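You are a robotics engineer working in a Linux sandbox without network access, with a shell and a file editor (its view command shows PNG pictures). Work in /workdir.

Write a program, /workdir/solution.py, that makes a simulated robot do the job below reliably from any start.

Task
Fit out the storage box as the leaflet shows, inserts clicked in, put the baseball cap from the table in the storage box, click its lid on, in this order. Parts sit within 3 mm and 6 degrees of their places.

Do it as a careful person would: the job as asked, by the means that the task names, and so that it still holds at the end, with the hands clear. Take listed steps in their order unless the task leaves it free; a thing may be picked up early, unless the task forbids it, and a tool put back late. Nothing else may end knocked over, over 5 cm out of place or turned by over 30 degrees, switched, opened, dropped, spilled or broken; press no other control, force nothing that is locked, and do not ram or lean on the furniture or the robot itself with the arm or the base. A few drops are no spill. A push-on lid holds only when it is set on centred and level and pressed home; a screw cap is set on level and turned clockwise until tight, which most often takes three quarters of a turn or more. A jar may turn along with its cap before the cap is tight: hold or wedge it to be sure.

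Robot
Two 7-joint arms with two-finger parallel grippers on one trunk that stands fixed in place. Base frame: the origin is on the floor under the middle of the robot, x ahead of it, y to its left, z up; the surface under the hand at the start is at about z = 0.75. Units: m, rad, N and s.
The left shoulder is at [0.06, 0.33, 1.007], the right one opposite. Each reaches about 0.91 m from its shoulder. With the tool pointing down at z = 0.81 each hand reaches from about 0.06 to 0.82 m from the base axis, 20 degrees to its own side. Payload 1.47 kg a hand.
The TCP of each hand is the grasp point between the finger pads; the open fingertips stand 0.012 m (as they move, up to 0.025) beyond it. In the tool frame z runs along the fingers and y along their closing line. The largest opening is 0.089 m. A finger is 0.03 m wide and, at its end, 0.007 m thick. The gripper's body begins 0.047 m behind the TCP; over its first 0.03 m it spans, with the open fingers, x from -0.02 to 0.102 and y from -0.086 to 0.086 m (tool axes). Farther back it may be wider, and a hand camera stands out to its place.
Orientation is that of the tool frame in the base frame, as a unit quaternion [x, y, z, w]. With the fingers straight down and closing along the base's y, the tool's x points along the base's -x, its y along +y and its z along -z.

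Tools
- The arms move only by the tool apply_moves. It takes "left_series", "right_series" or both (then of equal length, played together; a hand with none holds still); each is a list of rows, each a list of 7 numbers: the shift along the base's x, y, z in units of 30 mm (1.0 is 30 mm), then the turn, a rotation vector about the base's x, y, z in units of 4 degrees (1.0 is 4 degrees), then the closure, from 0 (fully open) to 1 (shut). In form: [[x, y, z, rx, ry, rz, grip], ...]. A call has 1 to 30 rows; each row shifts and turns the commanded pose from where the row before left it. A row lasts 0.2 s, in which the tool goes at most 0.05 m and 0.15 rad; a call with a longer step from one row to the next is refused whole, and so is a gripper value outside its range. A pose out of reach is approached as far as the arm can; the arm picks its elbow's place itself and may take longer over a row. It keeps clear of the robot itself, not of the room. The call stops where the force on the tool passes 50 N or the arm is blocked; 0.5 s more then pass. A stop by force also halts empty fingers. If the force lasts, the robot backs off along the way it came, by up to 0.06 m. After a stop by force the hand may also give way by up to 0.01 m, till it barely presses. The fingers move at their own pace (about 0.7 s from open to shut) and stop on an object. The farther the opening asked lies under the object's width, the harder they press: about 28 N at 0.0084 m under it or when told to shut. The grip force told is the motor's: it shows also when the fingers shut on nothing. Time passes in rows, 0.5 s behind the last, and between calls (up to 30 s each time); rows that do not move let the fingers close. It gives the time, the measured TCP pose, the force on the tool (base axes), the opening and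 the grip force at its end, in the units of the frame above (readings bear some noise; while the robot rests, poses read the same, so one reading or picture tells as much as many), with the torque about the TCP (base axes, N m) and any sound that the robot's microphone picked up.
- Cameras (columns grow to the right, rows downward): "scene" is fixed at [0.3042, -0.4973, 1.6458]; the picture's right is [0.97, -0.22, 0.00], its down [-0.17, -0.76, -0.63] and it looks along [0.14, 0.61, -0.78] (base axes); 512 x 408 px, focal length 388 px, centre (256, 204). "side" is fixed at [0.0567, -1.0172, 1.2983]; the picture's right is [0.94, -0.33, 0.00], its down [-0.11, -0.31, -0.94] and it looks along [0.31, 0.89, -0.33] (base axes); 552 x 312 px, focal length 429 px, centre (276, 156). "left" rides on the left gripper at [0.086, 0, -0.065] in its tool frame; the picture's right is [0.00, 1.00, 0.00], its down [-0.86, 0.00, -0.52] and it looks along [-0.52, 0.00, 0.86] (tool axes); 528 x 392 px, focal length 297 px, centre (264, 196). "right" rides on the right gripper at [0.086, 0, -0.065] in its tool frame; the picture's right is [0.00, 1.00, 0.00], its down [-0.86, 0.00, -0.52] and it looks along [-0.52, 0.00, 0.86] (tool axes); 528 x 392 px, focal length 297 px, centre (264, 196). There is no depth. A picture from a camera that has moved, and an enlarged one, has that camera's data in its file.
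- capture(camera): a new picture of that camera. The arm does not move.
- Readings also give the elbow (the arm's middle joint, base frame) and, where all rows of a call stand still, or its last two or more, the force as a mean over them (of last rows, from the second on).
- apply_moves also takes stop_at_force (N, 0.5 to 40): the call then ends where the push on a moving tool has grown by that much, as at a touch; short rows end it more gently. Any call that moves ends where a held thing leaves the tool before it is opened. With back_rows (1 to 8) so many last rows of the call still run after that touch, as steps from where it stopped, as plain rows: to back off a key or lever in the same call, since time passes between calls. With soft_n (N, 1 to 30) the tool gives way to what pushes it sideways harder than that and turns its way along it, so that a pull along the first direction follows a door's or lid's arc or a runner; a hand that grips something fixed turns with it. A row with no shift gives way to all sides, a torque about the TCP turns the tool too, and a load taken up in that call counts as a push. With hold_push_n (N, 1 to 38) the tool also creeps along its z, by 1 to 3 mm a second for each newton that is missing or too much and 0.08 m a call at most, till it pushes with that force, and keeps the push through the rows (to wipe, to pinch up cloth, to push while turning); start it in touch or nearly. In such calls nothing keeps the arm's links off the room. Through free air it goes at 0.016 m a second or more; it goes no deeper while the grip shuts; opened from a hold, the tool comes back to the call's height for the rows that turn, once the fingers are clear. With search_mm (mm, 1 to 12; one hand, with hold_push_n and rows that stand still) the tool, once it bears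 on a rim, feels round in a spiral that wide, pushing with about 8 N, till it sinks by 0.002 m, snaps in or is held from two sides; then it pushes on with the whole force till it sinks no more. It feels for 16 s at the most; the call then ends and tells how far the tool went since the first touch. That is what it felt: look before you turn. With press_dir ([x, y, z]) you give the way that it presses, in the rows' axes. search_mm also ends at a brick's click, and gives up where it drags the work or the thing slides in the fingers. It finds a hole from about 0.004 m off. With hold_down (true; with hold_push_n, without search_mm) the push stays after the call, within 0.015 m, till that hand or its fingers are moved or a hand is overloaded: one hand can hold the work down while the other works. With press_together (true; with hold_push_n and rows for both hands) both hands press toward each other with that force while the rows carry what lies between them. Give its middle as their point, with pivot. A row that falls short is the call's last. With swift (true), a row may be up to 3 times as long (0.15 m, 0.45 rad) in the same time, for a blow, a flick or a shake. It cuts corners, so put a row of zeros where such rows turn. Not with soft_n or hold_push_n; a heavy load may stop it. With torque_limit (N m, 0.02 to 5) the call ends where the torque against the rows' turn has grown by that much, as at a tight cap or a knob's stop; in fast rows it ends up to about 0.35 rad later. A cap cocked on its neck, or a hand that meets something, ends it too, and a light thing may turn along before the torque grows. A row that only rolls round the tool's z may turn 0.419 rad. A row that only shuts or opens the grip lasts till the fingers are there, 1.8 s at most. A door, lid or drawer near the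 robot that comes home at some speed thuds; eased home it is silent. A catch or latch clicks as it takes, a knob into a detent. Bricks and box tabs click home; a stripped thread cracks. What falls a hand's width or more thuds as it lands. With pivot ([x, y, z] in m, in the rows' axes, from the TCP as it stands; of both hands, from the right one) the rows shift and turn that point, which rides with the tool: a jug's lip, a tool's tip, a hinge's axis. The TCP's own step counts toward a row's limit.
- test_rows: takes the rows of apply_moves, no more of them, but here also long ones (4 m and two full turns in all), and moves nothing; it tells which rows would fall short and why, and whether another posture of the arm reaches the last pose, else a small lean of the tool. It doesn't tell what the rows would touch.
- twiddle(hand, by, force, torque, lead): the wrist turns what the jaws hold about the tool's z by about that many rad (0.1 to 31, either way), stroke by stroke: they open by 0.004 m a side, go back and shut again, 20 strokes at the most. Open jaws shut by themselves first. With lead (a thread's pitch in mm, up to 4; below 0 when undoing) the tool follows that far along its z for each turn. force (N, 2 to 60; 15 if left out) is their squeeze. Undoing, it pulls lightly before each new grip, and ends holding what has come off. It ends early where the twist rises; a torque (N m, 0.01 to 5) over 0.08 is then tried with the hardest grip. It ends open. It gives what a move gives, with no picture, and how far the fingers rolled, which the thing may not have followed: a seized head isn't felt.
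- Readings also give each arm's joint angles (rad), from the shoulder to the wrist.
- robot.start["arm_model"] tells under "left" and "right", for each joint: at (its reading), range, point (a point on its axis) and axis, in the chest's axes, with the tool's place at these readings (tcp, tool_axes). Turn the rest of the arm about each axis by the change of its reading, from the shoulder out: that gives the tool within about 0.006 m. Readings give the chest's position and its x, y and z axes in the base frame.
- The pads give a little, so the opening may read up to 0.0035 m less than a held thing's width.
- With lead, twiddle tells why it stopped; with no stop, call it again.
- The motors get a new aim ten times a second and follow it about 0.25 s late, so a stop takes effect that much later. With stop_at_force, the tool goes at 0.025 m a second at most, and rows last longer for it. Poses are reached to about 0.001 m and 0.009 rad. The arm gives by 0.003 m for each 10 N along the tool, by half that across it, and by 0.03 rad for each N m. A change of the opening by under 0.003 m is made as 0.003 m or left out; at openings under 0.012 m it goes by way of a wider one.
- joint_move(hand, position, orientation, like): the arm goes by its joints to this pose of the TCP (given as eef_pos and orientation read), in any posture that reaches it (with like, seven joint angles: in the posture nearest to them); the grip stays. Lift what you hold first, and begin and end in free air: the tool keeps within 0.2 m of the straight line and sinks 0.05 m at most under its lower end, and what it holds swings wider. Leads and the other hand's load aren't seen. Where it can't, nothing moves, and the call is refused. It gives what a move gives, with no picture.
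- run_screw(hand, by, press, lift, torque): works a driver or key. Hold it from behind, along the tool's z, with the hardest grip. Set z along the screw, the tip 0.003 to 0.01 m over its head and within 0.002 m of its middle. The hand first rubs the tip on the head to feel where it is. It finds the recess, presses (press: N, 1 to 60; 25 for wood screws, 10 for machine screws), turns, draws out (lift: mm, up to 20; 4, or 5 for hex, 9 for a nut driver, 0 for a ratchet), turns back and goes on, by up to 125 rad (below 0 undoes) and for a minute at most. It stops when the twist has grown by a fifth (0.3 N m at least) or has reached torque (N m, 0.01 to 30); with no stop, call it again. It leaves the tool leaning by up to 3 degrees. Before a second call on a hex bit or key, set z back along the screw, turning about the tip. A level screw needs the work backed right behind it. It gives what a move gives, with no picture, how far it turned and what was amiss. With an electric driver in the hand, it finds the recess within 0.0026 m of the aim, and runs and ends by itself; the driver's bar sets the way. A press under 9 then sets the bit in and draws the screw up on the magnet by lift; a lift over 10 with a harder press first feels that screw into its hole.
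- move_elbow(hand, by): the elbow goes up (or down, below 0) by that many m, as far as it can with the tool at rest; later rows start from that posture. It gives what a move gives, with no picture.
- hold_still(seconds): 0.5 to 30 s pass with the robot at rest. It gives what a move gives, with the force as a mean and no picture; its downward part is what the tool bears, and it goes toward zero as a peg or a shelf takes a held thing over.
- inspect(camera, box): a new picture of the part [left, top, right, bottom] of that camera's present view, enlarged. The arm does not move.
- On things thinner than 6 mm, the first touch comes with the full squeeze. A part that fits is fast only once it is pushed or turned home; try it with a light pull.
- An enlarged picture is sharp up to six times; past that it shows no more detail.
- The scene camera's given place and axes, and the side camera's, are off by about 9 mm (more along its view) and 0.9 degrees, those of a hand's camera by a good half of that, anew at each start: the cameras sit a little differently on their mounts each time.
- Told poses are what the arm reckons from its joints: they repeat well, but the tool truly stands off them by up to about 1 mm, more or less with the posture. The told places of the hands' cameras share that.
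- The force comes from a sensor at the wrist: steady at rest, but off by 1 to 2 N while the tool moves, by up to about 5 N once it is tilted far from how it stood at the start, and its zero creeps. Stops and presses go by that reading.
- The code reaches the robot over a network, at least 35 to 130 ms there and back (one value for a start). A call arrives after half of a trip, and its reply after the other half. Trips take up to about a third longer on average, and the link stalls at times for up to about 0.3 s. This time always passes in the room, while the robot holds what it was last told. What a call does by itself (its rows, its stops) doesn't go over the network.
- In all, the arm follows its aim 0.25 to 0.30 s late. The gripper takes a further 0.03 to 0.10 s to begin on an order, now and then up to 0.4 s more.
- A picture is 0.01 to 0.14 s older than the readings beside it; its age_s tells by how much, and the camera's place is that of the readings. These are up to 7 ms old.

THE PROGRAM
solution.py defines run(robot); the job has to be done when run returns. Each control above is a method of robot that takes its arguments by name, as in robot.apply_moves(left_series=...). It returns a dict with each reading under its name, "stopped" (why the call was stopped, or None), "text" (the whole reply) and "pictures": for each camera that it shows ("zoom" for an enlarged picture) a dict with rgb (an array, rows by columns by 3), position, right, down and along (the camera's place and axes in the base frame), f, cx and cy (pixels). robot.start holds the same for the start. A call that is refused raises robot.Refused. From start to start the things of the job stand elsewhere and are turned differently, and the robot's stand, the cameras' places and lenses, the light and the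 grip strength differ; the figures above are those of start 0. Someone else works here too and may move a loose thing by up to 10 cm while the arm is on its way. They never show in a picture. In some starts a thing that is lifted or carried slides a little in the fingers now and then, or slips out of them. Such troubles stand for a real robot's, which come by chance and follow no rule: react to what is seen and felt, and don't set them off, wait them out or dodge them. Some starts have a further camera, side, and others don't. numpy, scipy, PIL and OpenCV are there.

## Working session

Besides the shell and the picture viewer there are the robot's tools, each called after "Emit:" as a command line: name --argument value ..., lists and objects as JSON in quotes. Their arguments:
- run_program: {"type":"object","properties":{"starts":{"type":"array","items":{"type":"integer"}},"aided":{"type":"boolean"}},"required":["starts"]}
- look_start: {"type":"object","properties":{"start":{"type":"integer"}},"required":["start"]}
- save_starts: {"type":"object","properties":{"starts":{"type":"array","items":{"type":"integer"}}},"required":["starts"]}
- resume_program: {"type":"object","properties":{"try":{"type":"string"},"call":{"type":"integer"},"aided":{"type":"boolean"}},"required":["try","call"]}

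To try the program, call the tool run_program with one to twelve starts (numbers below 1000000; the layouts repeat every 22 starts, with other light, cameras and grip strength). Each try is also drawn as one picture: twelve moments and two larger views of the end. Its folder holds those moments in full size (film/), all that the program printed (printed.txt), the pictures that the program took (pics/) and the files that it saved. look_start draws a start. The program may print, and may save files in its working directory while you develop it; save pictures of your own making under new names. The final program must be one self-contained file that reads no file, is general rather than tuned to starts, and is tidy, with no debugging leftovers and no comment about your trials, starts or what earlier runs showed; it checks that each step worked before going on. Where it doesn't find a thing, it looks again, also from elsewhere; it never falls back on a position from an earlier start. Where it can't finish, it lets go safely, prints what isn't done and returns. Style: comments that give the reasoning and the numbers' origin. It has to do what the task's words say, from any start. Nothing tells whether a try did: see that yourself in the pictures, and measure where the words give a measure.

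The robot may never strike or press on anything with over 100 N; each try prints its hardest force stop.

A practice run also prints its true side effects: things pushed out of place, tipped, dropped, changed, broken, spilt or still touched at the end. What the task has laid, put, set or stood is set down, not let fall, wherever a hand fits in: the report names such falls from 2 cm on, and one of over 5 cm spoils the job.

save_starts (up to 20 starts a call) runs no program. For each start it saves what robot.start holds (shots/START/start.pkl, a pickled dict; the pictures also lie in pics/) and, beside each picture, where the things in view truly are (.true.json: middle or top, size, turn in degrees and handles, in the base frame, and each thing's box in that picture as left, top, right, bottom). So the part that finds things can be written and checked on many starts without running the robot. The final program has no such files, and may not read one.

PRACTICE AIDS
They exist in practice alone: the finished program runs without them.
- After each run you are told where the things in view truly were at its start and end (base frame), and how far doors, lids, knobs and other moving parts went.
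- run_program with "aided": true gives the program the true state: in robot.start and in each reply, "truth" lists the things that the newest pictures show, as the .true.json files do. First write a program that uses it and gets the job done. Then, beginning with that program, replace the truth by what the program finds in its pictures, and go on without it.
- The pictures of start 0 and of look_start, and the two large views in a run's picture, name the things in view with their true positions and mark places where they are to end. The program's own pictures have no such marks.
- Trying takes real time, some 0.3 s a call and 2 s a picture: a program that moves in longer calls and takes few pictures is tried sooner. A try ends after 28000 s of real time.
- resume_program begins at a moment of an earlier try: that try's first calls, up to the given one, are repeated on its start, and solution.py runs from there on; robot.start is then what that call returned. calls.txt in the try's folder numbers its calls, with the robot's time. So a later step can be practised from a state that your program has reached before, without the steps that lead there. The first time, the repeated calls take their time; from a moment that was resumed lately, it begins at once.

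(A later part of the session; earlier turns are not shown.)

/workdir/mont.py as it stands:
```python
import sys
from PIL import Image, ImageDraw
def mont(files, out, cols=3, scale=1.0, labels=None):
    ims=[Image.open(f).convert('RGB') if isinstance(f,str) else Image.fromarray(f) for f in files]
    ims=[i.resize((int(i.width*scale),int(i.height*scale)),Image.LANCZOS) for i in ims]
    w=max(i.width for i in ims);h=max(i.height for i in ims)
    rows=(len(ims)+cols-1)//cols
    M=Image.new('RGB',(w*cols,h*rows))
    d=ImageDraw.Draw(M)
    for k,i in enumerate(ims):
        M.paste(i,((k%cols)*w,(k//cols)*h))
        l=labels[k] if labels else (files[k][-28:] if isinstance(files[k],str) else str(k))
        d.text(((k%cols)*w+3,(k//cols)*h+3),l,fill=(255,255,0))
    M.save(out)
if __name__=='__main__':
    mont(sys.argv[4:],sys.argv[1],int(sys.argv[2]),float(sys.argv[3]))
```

```bash
cd /workdir; python3 - <<'E'
import json,glob,pickle
for s in range(24):
    T={}
    for f in sorted(glob.glob(f'shots/{s}/pics/*.true.json')):
        for t in json.load(open(f))['things']:
            key=(t['name'],tuple(t.get('centre',t.get('top'))))
            T[key]=t
    st=pickle.load(open(f'shots/{s}/start.pkl','rb'))
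    print('---',s,st['left_eef_pos'],st['right_eef_pos'],st['chest position'],list(st['pictures']), st['pictures']['left']['f'],st['pictures']['left']['rgb'].shape)
    for k,t in sorted(T.items()):
        if 'top' in t: continue
        if t['name']=='baseball cap': print('  ',t['name'],t['centre'],t['top_z'],t['lies_open'],t['own_corners']);continue
        print('  ',t['name'],t['centre'],t['size'],t['yaw'],t['tilt'],t['foot_top_z'])
E
```

```text
--- 0 [0.4334, 0.3133, 1.0451] [0.3895, -0.0399, 1.0582] [-0.0, -0.0002, 1.007] ['scene', 'right', 'left', 'side'] 296.6 (392, 528, 3)
   baseball cap [0.766, 0.153, 0.766] 0.789 0.72 [[0.63, 0.236, 0.754], [0.63, 0.09, 0.758], [0.843, 0.073, 0.77], [0.841, 0.204, 0.754]]
   box lid [0.598, 0.713, 0.758] [0.233, 0.367, 0.015] -92.0 0 [0.75, 0.765]
   brim rest [0.39, -0.218, 0.768] [0.11, 0.032, 0.02] 0.0 0 [0.758, 0.778]
   cap storage board [0.455, 0.012, 0.754] [0.48, 0.2, 0.008] -89.0 0 [0.75, 0.758]
   cedar ring [0.386, -0.114, 0.766] [0.038, 0.036, 0.016] -89.0 0 [0.758, 0.774]
   cedar ring [0.467, -0.126, 0.766] [0.038, 0.036, 0.016] -17.0 0 [0.758, 0.774]
   crown support [0.503, 0.096, 0.779] [0.176, 0.308, 0.042] -41.0 0 [0.758, 0.8]
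   drying capsule [0.509, -0.277, 0.76] [0.02, 0.02, 0.03] 45.0 90 [0.749, 0.772]
   drying capsule [0.552, -0.114, 0.768] [0.02, 0.02, 0.03] 98.0 90 [0.756, 0.779]
   storage box [0.652, 0.4, 0.8] [0.224, 0.358, 0.1] -90.0 0 [0.75, 0.85]
--- 1 [0.3742, 0.1134, 1.0722] [0.4327, -0.1642, 1.0686] [-0.0001, 0.0001, 1.007] ['scene', 'right', 'left', 'side'] 296.6 (392, 528, 3)
   baseball cap [0.761, -0.054, 0.771] 0.799 0.72 [[0.623, 0.027, 0.768], [0.624, -0.12, 0.764], [0.839, -0.131, 0.764], [0.835, 0.0, 0.753]]
   box lid [0.6, 0.52, 0.758] [0.233, 0.367, 0.015] -90.0 0 [0.75, 0.765]
   brim rest [0.441, -0.383, 0.768] [0.11, 0.032, 0.02] -176.0 0 [0.758, 0.778]
   cap storage board [0.464, -0.172, 0.754] [0.48, 0.2, 0.008] -91.0 0 [0.75, 0.758]
   cedar ring [0.405, -0.318, 0.766] [0.038, 0.036, 0.016] -72.0 0 [0.758, 0.774]
   cedar ring [0.461, -0.297, 0.766] [0.038, 0.036, 0.016] -91.0 0 [0.758, 0.774]
   crown support [0.536, -0.069, 0.779] [0.176, 0.308, 0.042] 111.0 0 [0.758, 0.8]
   drying capsule [0.543, -0.332, 0.768] [0.02, 0.02, 0.03] 6.0 90 [0.756, 0.779]
   drying capsule [0.579, -0.361, 0.76] [0.02, 0.02, 0.03] 8.0 90 [0.746, 0.773]
   storage box [0.663, 0.208, 0.8] [0.224, 0.358, 0.1] -88.0 0 [0.75, 0.85]
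--- 2 [0.3622, 0.2887, 1.0968] [0.3814, -0.0859, 1.0822] [0.0, -0.0001, 1.007] ['scene', 'right', 'left', 'side'] 296.6 (392, 528, 3)
   baseball cap [0.711, 0.098, 0.766] 0.791 0.73 [[0.572, 0.177, 0.758], [0.576, 0.031, 0.756], [0.789, 0.021, 0.77], [0.785, 0.153, 0.756]]
   box lid [0.565, 0.657, 0.758] [0.233, 0.367, 0.015] -94.0 0 [0.75, 0.765]
   brim rest [0.334, -0.244, 0.768] [0.11, 0.032, 0.02] -165.0 0 [0.758, 0.778]
   cap storage board [0.415, -0.035, 0.754] [0.48, 0.2, 0.008] -90.0 0 [0.75, 0.758]
   cedar ring [0.462, -0.092, 0.766] [0.038, 0.036, 0.016] 160.0 0 [0.758, 0.774]
   cedar ring [0.508, -0.238, 0.766] [0.038, 0.036, 0.016] -157.0 0 [0.758, 0.774]
   crown support [0.412, 0.105, 0.779] [0.176, 0.308, 0.042] 85.0 0 [0.758, 0.8]
   drying capsule [0.445, -0.176, 0.768] [0.02, 0.02, 0.03] -174.0 90 [0.755, 0.781]
   drying capsule [0.536, -0.087, 0.76] [0.02, 0.02, 0.03] 22.0 90 [0.746, 0.773]
   storage box [0.609, 0.341, 0.8] [0.224, 0.358, 0.1] -92.0 0 [0.75, 0.85]
--- 3 [0.36, 0.2914, 1.1032] [0.3835, -0.0774, 1.1149] [-0.0, -0.0001, 1.0069] ['scene', 'right', 'left', 'side'] 296.6 (392, 528, 3)
   baseball cap [0.711, 0.097, 0.769] 0.794 0.73 [[0.573, 0.177, 0.76], [0.575, 0.031, 0.767], [0.79, 0.021, 0.766], [0.786, 0.151, 0.754]]
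   box lid [0.55, 0.67, 0.758] [0.233, 0.367, 0.015] -90.0 0 [0.75, 0.765]
   brim rest [0.404, -0.266, 0.768] [0.11, 0.032, 0.02] 156.0 11 [0.75, 0.785]
   cap storage board [0.415, -0.022, 0.754] [0.48, 0.2, 0.008] -87.0 0 [0.75, 0.758]
   cedar ring [0.368, -0.158, 0.766] [0.038, 0.036, 0.016] -15.0 0 [0.758, 0.774]
   cedar ring [0.448, -0.181, 0.766] [0.038, 0.036, 0.016] 91.0 0 [0.758, 0.774]
   crown support [0.477, 0.045, 0.779] [0.176, 0.308, 0.042] 113.0 0 [0.758, 0.8]
   drying capsule [0.48, -0.117, 0.768] [0.02, 0.02, 0.03] 67.0 90 [0.755, 0.781]
   drying capsule [0.55, -0.223, 0.76] [0.02, 0.02, 0.03] 3.0 90 [0.747, 0.773]
   storage box [0.613, 0.358, 0.8] [0.224, 0.358, 0.1] -88.0 0 [0.75, 0.85]
--- 4 [0.4026, 0.2284, 1.0306] [0.3719, -0.1243, 1.0897] [0.0, -0.0, 1.0069] ['scene', 'right', 'left', 'side'] 296.6 (392, 528, 3)
   baseball cap [0.758, 0.049, 0.766] 0.792 0.72 [[0.621, 0.13, 0.753], [0.622, -0.017, 0.762], [0.836, -0.028, 0.774], [0.833, 0.103, 0.756]]
   box lid [0.588, 0.619, 0.758] [0.233, 0.367, 0.015] -90.0 0 [0.75, 0.765]
   brim rest [0.37, -0.305, 0.768] [0.11, 0.032, 0.02] 48.0 10 [0.75, 0.786]
   cap storage board [0.48, -0.081, 0.754] [0.48, 0.2, 0.008] -92.0 0 [0.75, 0.758]
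   cedar ring [0.5, -0.21, 0.766] [0.038, 0.036, 0.016] 147.0 0 [0.758, 0.774]
   cedar ring [0.572, -0.261, 0.766] [0.038, 0.036, 0.016] -65.0 0 [0.758, 0.774]
   crown support [0.556, -0.025, 0.779] [0.176, 0.308, 0.042] 65.0 0 [0.758, 0.8]
   drying capsule [0.453, -0.285, 0.768] [0.02, 0.02, 0.03] -58.0 90 [0.756, 0.779]
   drying capsule [0.512, -0.273, 0.768] [0.02, 0.02, 0.03] 178.0 90 [0.756, 0.78]
   storage box [0.649, 0.307, 0.8] [0.224, 0.358, 0.1] -88.0 0 [0.75, 0.85]
--- 5 [0.379, 0.0978, 1.0624] [0.4043, -0.2251, 1.0509] [0.0002, -0.0001, 1.0071] ['scene', 'right', 'left', 'side'] 296.6 (392, 528, 3)
   baseball cap [0.712, -0.056, 0.775] 0.805 0.71 [[0.571, 0.016, 0.76], [0.578, -0.124, 0.803], [0.79, -0.13, 0.76], [0.784, -0.001, 0.752]]
   box lid [0.573, 0.513, 0.758] [0.233, 0.367, 0.015] -93.0 0 [0.75, 0.765]
   brim rest [0.402, -0.42, 0.768] [0.11, 0.032, 0.02] -59.0 0 [0.758, 0.778]
   cap storage board [0.431, -0.2, 0.754] [0.48, 0.2, 0.008] -91.0 0 [0.75, 0.758]
   cedar ring [0.359, -0.323, 0.766] [0.038, 0.036, 0.016] -91.0 0 [0.758, 0.774]
   cedar ring [0.429, -0.325, 0.766] [0.038, 0.036, 0.016] -91.0 0 [0.758, 0.774]
   crown support [0.512, -0.113, 0.779] [0.176, 0.308, 0.042] -127.0 0 [0.758, 0.8]
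   drying capsule [0.484, -0.359, 0.768] [0.02, 0.02, 0.03] 168.0 90 [0.756, 0.779]
   drying capsule [0.518, -0.405, 0.768] [0.02, 0.02, 0.03] 160.0 90 [0.755, 0.781]
   storage box [0.62, 0.198, 0.8] [0.224, 0.358, 0.1] -91.0 0 [0.75, 0.85]
--- 6 [0.435, 0.1556, 1.0463] [0.4061, -0.2217, 1.0271] [0.0, 0.0001, 1.0069] ['scene', 'right', 'left', 'side'] 296.6 (392, 528, 3)
   baseball cap [0.661, -0.052, 0.767] 0.791 0.72 [[0.522, 0.027, 0.759], [0.526, -0.12, 0.761], [0.74, -0.129, 0.768], [0.735, 0.003, 0.755]]
   box lid [0.515, 0.513, 0.758] [0.233, 0.367, 0.015] -91.0 0 [0.75, 0.765]
   brim rest [0.355, -0.436, 0.765] [0.11, 0.032, 0.02] 5.0 15 [0.75, 0.78]
   cap storage board [0.374, -0.183, 0.754] [0.48, 0.2, 0.008] -90.0 0 [0.75, 0.758]
   cedar ring [0.306, -0.365, 0.766] [0.038, 0.036, 0.016] -172.0 0 [0.758, 0.774]
   cedar ring [0.447, -0.233, 0.766] [0.038, 0.036, 0.016] 111.0 0 [0.758, 0.774]
   crown support [0.382, -0.049, 0.779] [0.176, 0.308, 0.042] -98.0 0 [0.758, 0.8]
   drying capsule [0.36, -0.385, 0.768] [0.02, 0.02, 0.03] 15.0 90 [0.756, 0.779]
   drying capsule [0.432, -0.301, 0.768] [0.02, 0.02, 0.03] 101.0 90 [0.755, 0.781]
   storage box [0.575, 0.2, 0.8] [0.224, 0.358, 0.1] -89.0 0 [0.75, 0.85]
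--- 7 [0.3847, 0.2564, 1.0973] [0.4358, -0.156, 1.0229] [0.0, 0.0001, 1.0069] ['scene', 'right', 'left', 'side'] 296.6 (392, 528, 3)
   baseball cap [0.766, 0.047, 0.774] 0.803 0.68 [[0.629, 0.127, 0.779], [0.634, -0.018, 0.783], [0.843, -0.033, 0.765], [0.835, 0.097, 0.759]]
   box lid [0.556, 0.606, 0.758] [0.233, 0.367, 0.015] -90.0 0 [0.75, 0.765]
   brim rest [0.432, -0.334, 0.768] [0.11, 0.032, 0.02] -156.0 0 [0.758, 0.778]
   cap storage board [0.466, -0.094, 0.754] [0.48, 0.2, 0.008] -84.0 0 [0.75, 0.758]
   cedar ring [0.493, -0.253, 0.766] [0.038, 0.036, 0.016] 120.0 0 [0.758, 0.774]
   cedar ring [0.562, -0.112, 0.766] [0.038, 0.036, 0.016] -90.0 0 [0.758, 0.774]
   crown support [0.54, 0.047, 0.78] [0.176, 0.308, 0.042] -96.0 3 [0.75, 0.81]
   drying capsule [0.382, -0.123, 0.768] [0.02, 0.02, 0.03] -44.0 90 [0.755, 0.781]
   drying capsule [0.549, -0.296, 0.768] [0.02, 0.02, 0.03] -64.0 90 [0.758, 0.778]
   storage box [0.619, 0.294, 0.8] [0.224, 0.358, 0.1] -88.0 0 [0.75, 0.85]
--- 8 [0.4431, 0.1305, 1.0533] [0.4178, -0.2005, 1.0732] [0.0, 0.0002, 1.0071] ['scene', 'right', 'left', 'side'] 296.6 (392, 528, 3)
   baseball cap [0.762, -0.052, 0.769] 0.793 0.73 [[0.623, 0.027, 0.76], [0.625, -0.119, 0.767], [0.84, -0.129, 0.766], [0.836, 0.002, 0.754]]
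   box lid [0.595, 0.52, 0.758] [0.233, 0.367, 0.015] -91.0 0 [0.75, 0.765]
   brim rest [0.456, -0.418, 0.768] [0.11, 0.032, 0.02] 113.0 0 [0.758, 0.778]
   cap storage board [0.475, -0.196, 0.754] [0.48, 0.2, 0.008] -97.0 0 [0.75, 0.758]
   cedar ring [0.391, -0.312, 0.766] [0.038, 0.036, 0.016] -97.0 0 [0.758, 0.774]
   cedar ring [0.452, -0.311, 0.766] [0.038, 0.036, 0.016] 9.0 0 [0.758, 0.774]
   crown support [0.527, -0.048, 0.779] [0.176, 0.308, 0.042] 78.0 0 [0.758, 0.8]
   drying capsule [0.358, -0.401, 0.768] [0.02, 0.02, 0.03] -144.0 90 [0.756, 0.779]
   drying capsule [0.381, -0.237, 0.768] [0.02, 0.02, 0.03] 39.0 90 [0.756, 0.779]
   storage box [0.653, 0.207, 0.8] [0.224, 0.358, 0.1] -89.0 0 [0.75, 0.85]
--- 9 [0.4514, 0.2845, 1.035] [0.4452, -0.1262, 1.0412] [-0.0002, 0.0, 1.007] ['scene', 'right', 'left', 'side'] 296.6 (392, 528, 3)
   baseball cap [0.66, 0.045, 0.766] 0.792 0.73 [[0.522, 0.125, 0.766], [0.525, -0.022, 0.757], [0.74, -0.03, 0.768], [0.734, 0.101, 0.756]]
   box lid [0.405, 0.613, 0.758] [0.233, 0.367, 0.015] -92.0 0 [0.75, 0.765]
   brim rest [0.294, -0.309, 0.768] [0.11, 0.032, 0.02] -45.0 0 [0.758, 0.778]
   cap storage board [0.346, -0.077, 0.754] [0.48, 0.2, 0.008] -92.0 0 [0.75, 0.758]
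   cedar ring [0.272, -0.2, 0.766] [0.038, 0.036, 0.016] -92.0 0 [0.758, 0.774]
   cedar ring [0.407, -0.331, 0.763] [0.038, 0.036, 0.016] -1.0 17 [0.75, 0.776]
   crown support [0.4, 0.08, 0.779] [0.176, 0.308, 0.042] 91.0 0 [0.758, 0.8]
   drying capsule [0.349, -0.191, 0.768] [0.02, 0.02, 0.03] 66.0 90 [0.754, 0.782]
   drying capsule [0.408, -0.244, 0.768] [0.02, 0.02, 0.03] 54.0 90 [0.756, 0.779]
   storage box [0.457, 0.298, 0.8] [0.224, 0.358, 0.1] -90.0 0 [0.75, 0.85]
--- 10 [0.4063, 0.2213, 1.1026] [0.4248, -0.184, 1.0721] [0.0001, -0.0001, 1.0071] ['scene', 'right', 'left', 'side'] 296.6 (392, 528, 3)
   baseball cap [0.712, 0.0, 0.766] 0.792 0.73 [[0.577, 0.084, 0.753], [0.574, -0.063, 0.762], [0.788, -0.079, 0.769], [0.788, 0.052, 0.754]]
   box lid [0.503, 0.565, 0.758] [0.233, 0.367, 0.015] -91.0 0 [0.75, 0.765]
   brim rest [0.31, -0.295, 0.768] [0.11, 0.032, 0.02] -85.0 0 [0.758, 0.778]
   cap storage board [0.411, -0.138, 0.754] [0.48, 0.2, 0.008] -92.0 0 [0.75, 0.758]
   cedar ring [0.403, -0.263, 0.766] [0.038, 0.036, 0.016] 86.0 0 [0.758, 0.774]
   cedar ring [0.492, -0.387, 0.764] [0.038, 0.036, 0.016] -152.0 22 [0.747, 0.781]
   crown support [0.464, -0.042, 0.779] [0.176, 0.308, 0.042] -126.0 0 [0.758, 0.8]
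   drying capsule [0.417, -0.341, 0.768] [0.02, 0.02, 0.03] 33.0 90 [0.758, 0.778]
   drying capsule [0.557, -0.391, 0.76] [0.02, 0.02, 0.03] -41.0 90 [0.746, 0.774]
   storage box [0.559, 0.252, 0.8] [0.224, 0.358, 0.1] -89.0 0 [0.75, 0.85]
--- 11 [0.4098, 0.2155, 1.0879] [0.379, -0.0976, 1.0797] [-0.0001, 0.0002, 1.0069] ['scene', 'right', 'left', 'side'] 296.6 (392, 528, 3)
   baseball cap [0.759, 0.046, 0.764] 0.791 0.72 [[0.622, 0.127, 0.753], [0.624, -0.02, 0.752], [0.838, -0.03, 0.77], [0.834, 0.101, 0.756]]
   box lid [0.597, 0.616, 0.758] [0.233, 0.367, 0.015] -92.0 0 [0.75, 0.765]
   brim rest [0.398, -0.324, 0.768] [0.11, 0.032, 0.02] -39.0 0 [0.758, 0.778]
   cap storage board [0.432, -0.089, 0.754] [0.48, 0.2, 0.008] -89.0 0 [0.75, 0.758]
   cedar ring [0.364, -0.216, 0.766] [0.038, 0.036, 0.016] -89.0 0 [0.758, 0.774]
   cedar ring [0.434, -0.214, 0.766] [0.038, 0.036, 0.016] -89.0 0 [0.758, 0.774]
   crown support [0.458, 0.009, 0.779] [0.176, 0.308, 0.042] -5.0 0 [0.758, 0.8]
   drying capsule [0.479, -0.264, 0.768] [0.02, 0.02, 0.03] -70.0 90 [0.758, 0.778]
   drying capsule [0.52, -0.326, 0.768] [0.02, 0.02, 0.03] 12.0 90 [0.756, 0.779]
   storage box [0.649, 0.302, 0.8] [0.224, 0.358, 0.1] -90.0 0 [0.75, 0.85]
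--- 12 [0.4582, 0.1781, 1.0679] [0.4021, -0.2296, 1.0413] [-0.0001, 0.0, 1.0071] ['scene', 'right', 'left', 'side'] 296.6 (392, 528, 3)
   baseball cap [0.659, -0.054, 0.764] 0.791 0.73 [[0.522, 0.027, 0.753], [0.524, -0.12, 0.752], [0.738, -0.13, 0.77], [0.734, 0.001, 0.755]]
   box lid [0.5, 0.52, 0.758] [0.233, 0.367, 0.015] -90.0 0 [0.75, 0.765]
   brim rest [0.329, -0.372, 0.768] [0.11, 0.032, 0.02] 3.0 0 [0.758, 0.778]
   cap storage board [0.354, -0.171, 0.754] [0.48, 0.2, 0.008] -87.0 0 [0.75, 0.758]
   cedar ring [0.266, -0.303, 0.766] [0.038, 0.036, 0.016] -66.0 0 [0.758, 0.774]
   cedar ring [0.36, -0.296, 0.766] [0.038, 0.036, 0.016] -87.0 0 [0.758, 0.774]
   crown support [0.349, -0.089, 0.779] [0.176, 0.308, 0.042] 3.0 0 [0.758, 0.8]
   drying capsule [0.409, -0.406, 0.768] [0.02, 0.02, 0.03] 170.0 90 [0.756, 0.779]
   drying capsule [0.433, -0.33, 0.768] [0.02, 0.02, 0.03] 160.0 90 [0.755, 0.781]
   storage box [0.563, 0.208, 0.8] [0.224, 0.358, 0.1] -88.0 0 [0.75, 0.85]
--- 13 [0.4127, 0.2088, 1.0966] [0.4323, -0.1658, 1.0471] [0.0001, -0.0, 1.0069] ['scene', 'right', 'left', 'side'] 296.6 (392, 528, 3)
   baseball cap [0.709, -0.004, 0.764] 0.791 0.73 [[0.572, 0.077, 0.753], [0.574, -0.07, 0.752], [0.788, -0.08, 0.77], [0.784, 0.051, 0.755]]
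   box lid [0.55, 0.57, 0.758] [0.233, 0.367, 0.015] -90.0 0 [0.75, 0.765]
   brim rest [0.345, -0.329, 0.768] [0.11, 0.032, 0.02] 170.0 0 [0.758, 0.778]
   cap storage board [0.418, -0.123, 0.754] [0.48, 0.2, 0.008] -89.0 0 [0.75, 0.758]
   cedar ring [0.356, -0.236, 0.766] [0.038, 0.036, 0.016] -57.0 0 [0.758, 0.774]
   cedar ring [0.42, -0.248, 0.766] [0.038, 0.036, 0.016] -89.0 0 [0.758, 0.774]
   crown support [0.418, -0.041, 0.779] [0.176, 0.308, 0.042] 1.0 0 [0.758, 0.8]
   drying capsule [0.485, -0.286, 0.768] [0.02, 0.02, 0.03] -143.0 90 [0.758, 0.778]
   drying capsule [0.509, -0.342, 0.768] [0.02, 0.02, 0.03] 127.0 90 [0.758, 0.778]
   storage box [0.613, 0.258, 0.8] [0.224, 0.358, 0.1] -88.0 0 [0.75, 0.85]
--- 14 [0.3517, 0.1713, 1.0979] [0.3694, -0.1306, 1.0782] [0.0, -0.0001, 1.0068] ['scene', 'right', 'left', 'side'] 296.6 (392, 528, 3)
   baseball cap [0.716, -0.001, 0.768] 0.79 0.73 [[0.577, 0.077, 0.76], [0.582, -0.069, 0.765], [0.795, -0.079, 0.767], [0.789, 0.053, 0.754]]
   box lid [0.532, 0.569, 0.758] [0.233, 0.367, 0.015] -90.0 0 [0.75, 0.765]
   brim rest [0.32, -0.249, 0.768] [0.11, 0.032, 0.02] -119.0 11 [0.75, 0.785]
   cap storage board [0.42, -0.118, 0.754] [0.48, 0.2, 0.008] -89.0 0 [0.75, 0.758]
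   cedar ring [0.405, -0.262, 0.766] [0.038, 0.036, 0.016] 84.0 0 [0.758, 0.774]
   cedar ring [0.48, -0.166, 0.766] [0.038, 0.036, 0.016] -65.0 0 [0.758, 0.774]
   crown support [0.444, -0.026, 0.779] [0.176, 0.308, 0.042] -92.0 0 [0.758, 0.8]
   drying capsule [0.29, -0.404, 0.76] [0.02, 0.02, 0.03] 38.0 90 [0.748, 0.772]
   drying capsule [0.495, -0.241, 0.773] [0.02, 0.02, 0.03] -89.0 0 [0.758, 0.788]
   storage box [0.593, 0.257, 0.8] [0.224, 0.358, 0.1] -88.0 0 [0.75, 0.85]
--- 15 [0.3771, 0.2667, 1.0951] [0.3776, -0.1048, 1.0836] [-0.0, -0.0001, 1.0068] ['scene', 'right', 'left', 'side'] 296.6 (392, 528, 3)
   baseball cap [0.709, 0.046, 0.764] 0.791 0.73 [[0.572, 0.127, 0.753], [0.574, -0.02, 0.752], [0.788, -0.03, 0.77], [0.784, 0.101, 0.755]]
   box lid [0.55, 0.62, 0.758] [0.233, 0.367, 0.015] -90.0 0 [0.75, 0.765]
   brim rest [0.346, -0.323, 0.768] [0.11, 0.032, 0.02] 145.0 0 [0.758, 0.778]
   cap storage board [0.415, -0.085, 0.754] [0.48, 0.2, 0.008] -90.0 0 [0.75, 0.758]
   cedar ring [0.323, -0.183, 0.766] [0.038, 0.036, 0.016] 173.0 0 [0.758, 0.774]
   cedar ring [0.472, -0.308, 0.766] [0.038, 0.036, 0.016] -108.0 0 [0.758, 0.774]
   crown support [0.366, 0.017, 0.779] [0.176, 0.308, 0.042] 1.0 0 [0.758, 0.8]
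   drying capsule [0.384, -0.219, 0.768] [0.02, 0.02, 0.03] -176.0 90 [0.758, 0.778]
   drying capsule [0.537, -0.171, 0.76] [0.02, 0.02, 0.03] -18.0 90 [0.748, 0.771]
   storage box [0.613, 0.308, 0.8] [0.224, 0.358, 0.1] -88.0 0 [0.75, 0.85]
--- 16 [0.388, 0.2526, 1.0978] [0.3878, -0.0541, 1.0959] [0.0001, 0.0001, 1.0069] ['scene', 'right', 'left', 'side'] 296.6 (392, 528, 3)
   baseball cap [0.766, 0.145, 0.774] 0.802 0.71 [[0.627, 0.222, 0.769], [0.632, 0.078, 0.788], [0.842, 0.069, 0.756], [0.839, 0.2, 0.752]]
   box lid [0.538, 0.71, 0.758] [0.233, 0.367, 0.015] -87.0 0 [0.75, 0.765]
   brim rest [0.432, -0.236, 0.766] [0.11, 0.032, 0.02] -32.0 9 [0.75, 0.783]
   cap storage board [0.461, 0.015, 0.754] [0.48, 0.2, 0.008] -90.0 0 [0.75, 0.758]
   cedar ring [0.371, -0.118, 0.766] [0.038, 0.036, 0.016] 53.0 0 [0.758, 0.774]
   cedar ring [0.462, -0.11, 0.766] [0.038, 0.036, 0.016] -90.0 0 [0.758, 0.774]
   crown support [0.547, 0.078, 0.78] [0.176, 0.308, 0.042] -97.0 3 [0.75, 0.81]
   drying capsule [0.421, -0.16, 0.768] [0.02, 0.02, 0.03] 89.0 90 [0.755, 0.781]
   drying capsule [0.548, -0.105, 0.768] [0.02, 0.02, 0.03] 78.0 90 [0.755, 0.781]
   storage box [0.619, 0.403, 0.8] [0.224, 0.358, 0.1] -85.0 0 [0.75, 0.85]
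--- 17 [0.3363, 0.2013, 1.1172] [0.3873, -0.0588, 1.1101] [-0.0, -0.0002, 1.007] ['scene', 'right', 'left', 'side'] 296.6 (392, 528, 3)
   baseball cap [0.711, 0.096, 0.768] 0.792 0.72 [[0.573, 0.176, 0.767], [0.576, 0.029, 0.765], [0.79, 0.02, 0.764], [0.785, 0.151, 0.754]]
   box lid [0.541, 0.671, 0.758] [0.233, 0.367, 0.015] -90.0 0 [0.75, 0.765]
   brim rest [0.322, -0.21, 0.768] [0.11, 0.032, 0.02] -45.0 0 [0.758, 0.778]
   cap storage board [0.419, -0.021, 0.754] [0.48, 0.2, 0.008] -90.0 0 [0.75, 0.758]
   cedar ring [0.41, -0.146, 0.766] [0.038, 0.036, 0.016] -157.0 0 [0.758, 0.774]
   cedar ring [0.469, -0.139, 0.766] [0.038, 0.036, 0.016] 180.0 0 [0.758, 0.774]
   crown support [0.457, 0.112, 0.779] [0.176, 0.308, 0.042] 88.0 0 [0.758, 0.8]
   drying capsule [0.505, -0.238, 0.768] [0.02, 0.02, 0.03] -139.0 90 [0.754, 0.782]
   drying capsule [0.541, -0.116, 0.76] [0.02, 0.02, 0.03] 22.0 90 [0.746, 0.773]
   storage box [0.604, 0.359, 0.8] [0.224, 0.358, 0.1] -88.0 0 [0.75, 0.85]
--- 18 [0.4453, 0.4603, 1.0348] [0.4628, -0.0167, 1.0812] [-0.0001, -0.0001, 1.007] ['scene', 'right', 'left', 'side'] 296.6 (392, 528, 3)
   baseball cap [0.713, 0.145, 0.769] 0.795 0.73 [[0.576, 0.223, 0.754], [0.576, 0.078, 0.768], [0.791, 0.069, 0.76], [0.788, 0.199, 0.752]]
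   box lid [0.568, 0.704, 0.758] [0.233, 0.367, 0.015] -91.0 0 [0.75, 0.765]
   brim rest [0.371, -0.211, 0.768] [0.11, 0.032, 0.02] -143.0 0 [0.758, 0.778]
   cap storage board [0.415, 0.015, 0.754] [0.48, 0.2, 0.008] -90.0 0 [0.75, 0.758]
   cedar ring [0.31, 0.109, 0.764] [0.038, 0.036, 0.016] 97.0 22 [0.749, 0.779]
   cedar ring [0.523, -0.222, 0.764] [0.038, 0.036, 0.016] -162.0 20 [0.748, 0.779]
   crown support [0.528, 0.126, 0.778] [0.176, 0.308, 0.042] 75.0 3 [0.75, 0.807]
   drying capsule [0.329, -0.039, 0.768] [0.02, 0.02, 0.03] 86.0 90 [0.756, 0.779]
   drying capsule [0.477, -0.065, 0.768] [0.02, 0.02, 0.03] -113.0 90 [0.755, 0.781]
   storage box [0.625, 0.391, 0.8] [0.224, 0.358, 0.1] -89.0 0 [0.75, 0.85]
--- 19 [0.4468, 0.245, 1.0955] [0.4279, -0.1764, 1.0609] [-0.0001, -0.0, 1.007] ['scene', 'right', 'left', 'side'] 296.6 (392, 528, 3)
   baseball cap [0.759, -0.004, 0.764] 0.791 0.73 [[0.622, 0.077, 0.753], [0.624, -0.07, 0.752], [0.838, -0.08, 0.77], [0.834, 0.051, 0.755]]
   box lid [0.6, 0.57, 0.758] [0.233, 0.367, 0.015] -90.0 0 [0.75, 0.765]
   brim rest [0.389, -0.367, 0.768] [0.11, 0.032, 0.02] 24.0 0 [0.758, 0.778]
   cap storage board [0.465, -0.135, 0.754] [0.48, 0.2, 0.008] -90.0 0 [0.75, 0.758]
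   cedar ring [0.395, -0.26, 0.766] [0.038, 0.036, 0.016] -90.0 0 [0.758, 0.774]
   cedar ring [0.448, -0.261, 0.766] [0.038, 0.036, 0.016] -3.0 0 [0.758, 0.774]
   crown support [0.497, -0.036, 0.779] [0.176, 0.308, 0.042] -2.0 0 [0.758, 0.8]
   drying capsule [0.344, -0.151, 0.76] [0.02, 0.02, 0.03] 163.0 90 [0.746, 0.773]
   drying capsule [0.65, -0.351, 0.76] [0.02, 0.02, 0.03] -25.0 90 [0.746, 0.774]
   storage box [0.663, 0.258, 0.8] [0.224, 0.358, 0.1] -88.0 0 [0.75, 0.85]
--- 20 [0.4214, 0.3379, 1.0618] [0.4631, 0.0045, 1.0559] [-0.0001, -0.0, 1.0073] ['scene', 'right', 'left', 'side'] 296.6 (392, 528, 3)
   baseball cap [0.661, 0.148, 0.767] 0.794 0.72 [[0.526, 0.231, 0.753], [0.524, 0.084, 0.762], [0.739, 0.071, 0.766], [0.737, 0.201, 0.753]]
   box lid [0.491, 0.71, 0.758] [0.233, 0.367, 0.015] -91.0 0 [0.75, 0.765]
   brim rest [0.352, -0.222, 0.768] [0.11, 0.032, 0.02] -22.0 0 [0.758, 0.778]
   cap storage board [0.364, 0.013, 0.754] [0.48, 0.2, 0.008] -84.0 0 [0.75, 0.758]
   cedar ring [0.38, -0.126, 0.766] [0.038, 0.036, 0.016] 58.0 0 [0.758, 0.774]
   cedar ring [0.424, 0.212, 0.766] [0.038, 0.036, 0.016] 89.0 0 [0.758, 0.774]
   crown support [0.44, 0.047, 0.779] [0.176, 0.308, 0.042] 92.0 0 [0.758, 0.8]
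   drying capsule [0.203, -0.095, 0.76] [0.02, 0.02, 0.03] -180.0 90 [0.746, 0.774]
   drying capsule [0.448, -0.105, 0.773] [0.02, 0.02, 0.03] -84.0 0 [0.758, 0.788]
   storage box [0.55, 0.397, 0.8] [0.224, 0.358, 0.1] -89.0 0 [0.75, 0.85]
--- 21 [0.4794, 0.3579, 1.0289] [0.4606, -0.0407, 1.022] [-0.0001, -0.0001, 1.0069] ['scene', 'right', 'left', 'side'] 296.6 (392, 528, 3)
   baseball cap [0.761, 0.147, 0.767] 0.794 0.73 [[0.624, 0.227, 0.753], [0.625, 0.08, 0.762], [0.839, 0.072, 0.769], [0.836, 0.202, 0.754]]
   box lid [0.6, 0.72, 0.758] [0.233, 0.367, 0.015] -90.0 0 [0.75, 0.765]
   brim rest [0.359, -0.224, 0.765] [0.11, 0.032, 0.02] -86.0 22 [0.75, 0.781]
   cap storage board [0.476, 0.013, 0.754] [0.48, 0.2, 0.008] -92.0 0 [0.75, 0.758]
   cedar ring [0.365, -0.122, 0.764] [0.038, 0.036, 0.016] 54.0 21 [0.747, 0.781]
   cedar ring [0.492, -0.134, 0.766] [0.038, 0.036, 0.016] -140.0 0 [0.758, 0.774]
   crown support [0.557, 0.102, 0.779] [0.176, 0.308, 0.042] 45.0 0 [0.758, 0.8]
   drying capsule [0.544, -0.115, 0.773] [0.02, 0.02, 0.03] -92.0 0 [0.758, 0.788]
   drying capsule [0.552, -0.182, 0.768] [0.02, 0.02, 0.03] 169.0 90 [0.755, 0.781]
   storage box [0.663, 0.408, 0.8] [0.224, 0.358, 0.1] -88.0 0 [0.75, 0.85]
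--- 22 [0.3922, 0.354, 1.0886] [0.384, -0.0769, 1.1016] [-0.0001, -0.0001, 1.007] ['scene', 'right', 'left', 'side'] 296.6 (392, 528, 3)
   baseball cap [0.766, 0.153, 0.766] 0.789 0.72 [[0.63, 0.236, 0.754], [0.63, 0.09, 0.758], [0.843, 0.073, 0.77], [0.841, 0.204, 0.754]]
   box lid [0.598, 0.713, 0.758] [0.233, 0.367, 0.015] -92.0 0 [0.75, 0.765]
   brim rest [0.39, -0.218, 0.768] [0.11, 0.032, 0.02] 0.0 0 [0.758, 0.778]
   cap storage board [0.455, 0.012, 0.754] [0.48, 0.2, 0.008] -89.0 0 [0.75, 0.758]
   cedar ring [0.386, -0.114, 0.766] [0.038, 0.036, 0.016] -89.0 0 [0.758, 0.774]
   cedar ring [0.467, -0.126, 0.766] [0.038, 0.036, 0.016] -17.0 0 [0.758, 0.774]
   crown support [0.503, 0.096, 0.779] [0.176, 0.308, 0.042] -41.0 0 [0.758, 0.8]
   drying capsule [0.509, -0.277, 0.76] [0.02, 0.02, 0.03] 45.0 90 [0.749, 0.772]
   drying capsule [0.552, -0.114, 0.768] [0.02, 0.02, 0.03] 98.0 90 [0.756, 0.779]
   storage box [0.652, 0.4, 0.8] [0.224, 0.358, 0.1] -90.0 0 [0.75, 0.85]
--- 23 [0.4207, 0.1923, 1.0345] [0.4021, -0.2293, 1.103] [-0.0, -0.0001, 1.007] ['scene', 'right', 'left', 'side'] 296.6 (392, 528, 3)
   baseball cap [0.761, -0.054, 0.771] 0.799 0.72 [[0.623, 0.027, 0.768], [0.624, -0.12, 0.764], [0.839, -0.131, 0.764], [0.835, 0.0, 0.753]]
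   box lid [0.6, 0.52, 0.758] [0.233, 0.367, 0.015] -90.0 0 [0.75, 0.765]
   brim rest [0.441, -0.383, 0.768] [0.11, 0.032, 0.02] -176.0 0 [0.758, 0.778]
   cap storage board [0.464, -0.172, 0.754] [0.48, 0.2, 0.008] -91.0 0 [0.75, 0.758]
   cedar ring [0.405, -0.318, 0.766] [0.038, 0.036, 0.016] -72.0 0 [0.758, 0.774]
   cedar ring [0.461, -0.297, 0.766] [0.038, 0.036, 0.016] -91.0 0 [0.758, 0.774]
   crown support [0.536, -0.069, 0.779] [0.176, 0.308, 0.042] 111.0 0 [0.758, 0.8]
   drying capsule [0.543, -0.332, 0.768] [0.02, 0.02, 0.03] 6.0 90 [0.756, 0.779]
   drying capsule [0.579, -0.361, 0.76] [0.02, 0.02, 0.03] 8.0 90 [0.746, 0.773]
   storage box [0.663, 0.208, 0.8] [0.224, 0.358, 0.1] -88.0 0 [0.75, 0.85]
```

```bash
cd /workdir; cat > solution.py <<'E'
import numpy as np
from scipy.spatial.transform import Rotation as Rot
from PIL import Image

def toolR(yaw, pitch=0.0):
    # fingers down, yaw about z; pitch tilts the fingers forward
    return (Rot.from_euler('z',yaw,degrees=True)*Rot.from_euler('y',-pitch,degrees=True)*Rot.from_quat([0,1,0,0]))

class R:
    def __init__(s,robot):
        s.r=robot; s.last=robot.start; s.grip={'left':0,'right':0}
    def pose(s,h):
        return np.array(s.last[h+'_eef_pos']),Rot.from_quat(s.last[h+'_orientation'])
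    def move(s,h,p,q=None,step=0.04,**kw):
        p0,q0=s.pose(h)
        q=q if q is not None else q0
        d=np.array(p)-p0; rv=(q*q0.inv()).as_rotvec()
        n=int(max(1,np.ceil(np.linalg.norm(d)/step),np.ceil(np.linalg.norm(rv)/0.13)))
        row=list(d/n/0.03)+list(np.degrees(rv)/n/4)+[s.grip[h]]
        while n>0:
            k=min(n,30);n-=k
            s.last=s.r.apply_moves(**{h+'_series':[row]*k},**kw)
        print(h,np.round(p,4),s.last[h+'_eef_pos'],s.last['stopped'],list(s.last['pictures']))
        return s.last

def run(robot):
    r=R(robot)
    r.move('left',[0.66,0.40,1.0],toolR(0,25))
    print(r.last['text'])
    a=robot.capture(camera='left')
    print(a['text'])
    for box in ([66,30,264,180],[264,30,462,180],[66,150,264,300],[264,150,462,300]):
        a=robot.inspect(camera='left',box=box)
        print(a['text'])
        print({k:(v if k!='rgb' else v.shape) for k,v in a['pictures']['zoom'].items()})
    r.move('left',[0.66,0.40,0.95],toolR(0,45))
    a=robot.capture(camera='left')
E
```

```text
(no output)
```

Emit:
run_program --starts '[0]' --aided true

```text
start 0: the program ran to its end; ended at 4 s after 8 calls; force stops 0; side effects: none; picture: runs/003_start0/film.png
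truly, at the start (base frame, m): storage box middle [0.652, 0.4, 0.8], turned -90.0 degrees; crown support middle [0.503, 0.096, 0.779], turned -41.0 degrees; brim rest middle [0.39, -0.218, 0.768], turned 0.0 degrees; cedar ring middle [0.386, -0.114, 0.766], turned -89.0 degrees; drying capsule middle [0.552, -0.114, 0.768], turned 98.0 degrees; cedar ring middle [0.467, -0.126, 0.766], turned -17.0 degrees; drying capsule middle [0.509, -0.277, 0.76], turned 45.0 degrees; baseball cap middle [0.766, 0.153, 0.766], its own corners [[0.63, 0.236, 0.754], [0.63, 0.09, 0.758], [0.843, 0.073, 0.77], [0.841, 0.204, 0.754]], 72% lying open; storage box top [0.652, 0.4, 0.753], turned -90.0 degrees; box lid middle [0.598, 0.713, 0.758], turned -92.0 degrees; cap storage board middle [0.455, 0.012, 0.754], turned -89.0 degrees
truly, at the end (base frame, m): storage box middle [0.652, 0.4, 0.8], turned -90.0 degrees; crown support middle [0.503, 0.096, 0.779], turned -41.0 degrees; brim rest middle [0.39, -0.218, 0.768], turned 0.0 degrees; cedar ring middle [0.386, -0.114, 0.766], turned -89.0 degrees; drying capsule middle [0.552, -0.114, 0.768], turned 98.0 degrees; cedar ring middle [0.467, -0.126, 0.766], turned -17.0 degrees; drying capsule middle [0.509, -0.277, 0.76], turned 45.0 degrees; baseball cap middle [0.766, 0.153, 0.766], its own corners [[0.63, 0.236, 0.754], [0.63, 0.09, 0.758], [0.843, 0.073, 0.77], [0.841, 0.204, 0.754]], 72% lying open; storage box top [0.652, 0.4, 0.753], turned -90.0 degrees; box lid middle [0.598, 0.713, 0.758], turned -92.0 degrees; cap storage board middle [0.455, 0.012, 0.754], turned -89.0 degrees; cap storage leaflet middle [0.968, 0.47, 0.883], turned -88.0 degrees
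left [0.66 0.4  1.  ] [0.6607, 0.4004, 1.0002] None []
time_s: 2.0
left_eef_pos: [0.6607, 0.4004, 1.0002]
left_orientation: [0.003, 0.977, 0.001, 0.212]
left_ft_force: [0.4, 0.1, 0.0]
left_moment: [-0.02, 0.05, 0.0]
left_finger_gap: 0.0888
left_grasp_force: 0.2
left_joint angles: [1.791, -0.794, -1.581, 1.845, -1.014, 0.986, -2.658]
left_elbow: [0.157, 0.523, 1.2119]
right_eef_pos: [0.3895, -0.04, 1.0582]
right_orientation: [0.0, 1.0, 0.0, 0.0]
right_ft_force: [0.1, 0.0, -0.2]
right_moment: [0.01, 0.0, 0.0]
right_finger_gap: 0.0888
right_grasp_force: 0.0
right_joint angles: [0.642, -0.138, 0.073, 1.929, 0.01, 1.351, -2.428]
right_elbow: [0.0671, -0.3199, 1.3039]
left joints allow a turn about the tool's z of: [0.524, -6.283]
chest position: [0.0001, -0.0002, 1.007]
chest axes: [[1.0, 0.0, -0.0001], [0.0, 1.0, 0.0], [0.0001, 0.0, 1.0]]
taken
2.61 times; it has an f, cx and cy of its own
{'position': array([0.5558, 0.4017, 1.0231]), 'right': array([0.0042, 1.    , 0.0021]), 'down': array([ 0.5631, -0.0041,  0.8264]), 'along': array([ 0.8264, -0.0023, -0.5631]), 'f': 775.2, 'cx': 522.7, 'cy': 433.8, 'age_s': 0.091, 'rgb': (392, 528, 3)}
2.61 times; it has an f, cx and cy of its own
{'position': array([0.5557, 0.4016, 1.0231]), 'right': array([0.0044, 1.    , 0.0021]), 'down': array([ 0.5626, -0.0042,  0.8267]), 'along': array([ 0.8267, -0.0024, -0.5626]), 'f': 775.2, 'cx': 5.3, 'cy': 433.8, 'age_s': 0.092, 'rgb': (392, 528, 3)}
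2.61 times; it has an f, cx and cy of its own
{'position': array([0.5557, 0.4018, 1.0233]), 'right': array([0.0044, 1.    , 0.002 ]), 'down': array([ 0.562 , -0.0041,  0.827 ]), 'along': array([ 0.8271, -0.0025, -0.562 ]), 'f': 775.2, 'cx': 522.7, 'cy': 120.2, 'age_s': 0.092, 'rgb': (392, 528, 3)}
2.61 times; it has an f, cx and cy of its own
{'position': array([0.5556, 0.4019, 1.0233]), 'right': array([0.0044, 1.    , 0.0022]), 'down': array([ 0.5618, -0.0042,  0.8272]), 'along': array([ 0.8272, -0.0024, -0.5619]), 'f': 775.2, 'cx': 5.3, 'cy': 120.2, 'age_s': 0.082, 'rgb': (392, 528, 3)}
left [0.66 0.4  0.95] [0.6589, 0.3999, 0.9499] None []
```

```bash
cd /workdir; ls -R runs/003_start0; cat runs/003_start0/calls.txt; python3 mont.py v/a.png 3 1.2 runs/003_start0/pics/00[1-9]*.png
```

```text
runs/003_start0:
calls.txt
film
film.png
pics
printed.txt
solution.py

runs/003_start0/film:
00_0s.png
01_0s.png
02_0s.png
03_0s.png
04_0s.png
05_0s.png
06_4s.png
07_4s.png
08_4s.png
09_4s.png
10_4s.png
11_4s.png

runs/003_start0/pics:
000_left.json
000_left.png
000_right.json
000_right.png
000_scene.json
000_scene.png
000_side.json
000_side.png
002_left.json
002_left.png
003_zoom.json
003_zoom.png
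004_zoom.json
004_zoom.png
005_zoom.json
005_zoom.png
006_zoom.json
006_zoom.png
008_left.json
008_left.png
1 2.0 s apply_moves
2 2.1 s capture
3 2.2 s inspect
4 2.3 s inspect
5 2.4 s inspect
6 2.5 s inspect
7 3.8 s apply_moves
8 3.9 s capture
```

View /workdir/v/a.png

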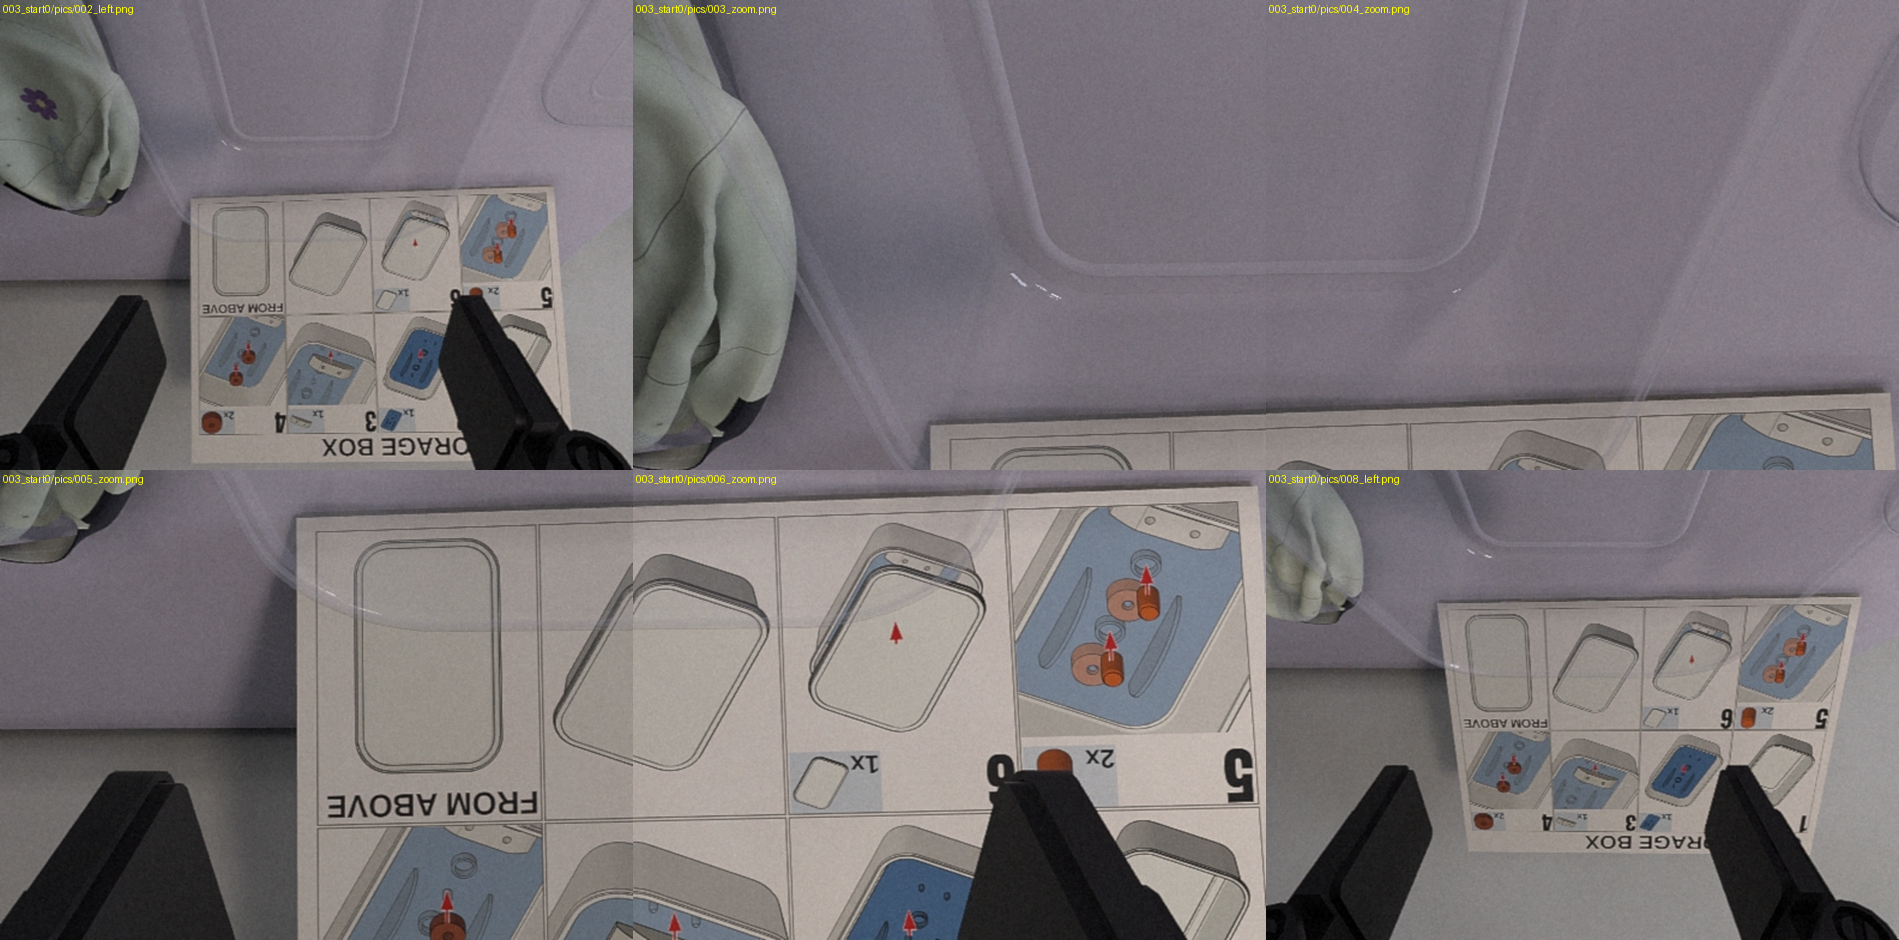

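```bash
cd /workdir; python3 - <<'E'
s=open('solution.py').read()
s=s[:s.index('def run(')]
open('lib0.py','w').write(s)
s+='''
def proj(c,P):
    d=np.array(P)-c['position']
    z=d@c['along']
    return c['cx']+c['f']*(d@c['right'])/z, c['cy']+c['f']*(d@c['down'])/z
def zoom(robot,cam,c,P,w):
    u,v=proj(c,P)
    h=w*392/528
    u=np.clip(u,w/2,528-w/2);v=np.clip(v,h/2,392-h/2)
    return robot.inspect(camera=cam,box=[int(u-w/2),int(v-h/2),int(u+w/2),int(v+h/2)])
def run(robot):
    r=R(robot)
    r.move('left',[0.70,0.45,1.05],toolR(0,45))
    robot.hold_still(seconds=1)
    c=robot.capture(camera='left')['pictures']['left']
    for dy in (0.125,0.042,-0.042,-0.125):
      for dz,dx in ((0.05,0.02),(-0.07,-0.03)):
        zoom(robot,'left',c,[0.968+dx,0.47+dy,0.883+dz],105)
    r.move('left',[0.45,0.45,1.05],toolR(0,0))
    r.move('right',[0.5,0.1,0.95],toolR(0,-20))
    robot.hold_still(seconds=1)
    c=robot.capture(camera='right')['pictures']['right']
    for P in ([0.503,0.096,0.76],[0.56,0.16,0.76],[0.44,0.02,0.76]):
        zoom(robot,'right',c,P,180)
    r.move('right',[0.45,-0.18,0.88],toolR(0,-10))
    robot.hold_still(seconds=1)
    c=robot.capture(camera='right')['pictures']['right']
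    for P in ([0.39,-0.218,0.768],[0.386, -0.114, 0.766],[0.552, -0.114, 0.768],[0.509, -0.277, 0.76]):
        zoom(robot,'right',c,P,180 if P[0]==0.39 else 100)
'''
open('solution.py','w').write(s)
E
```

```text
(no output)
```

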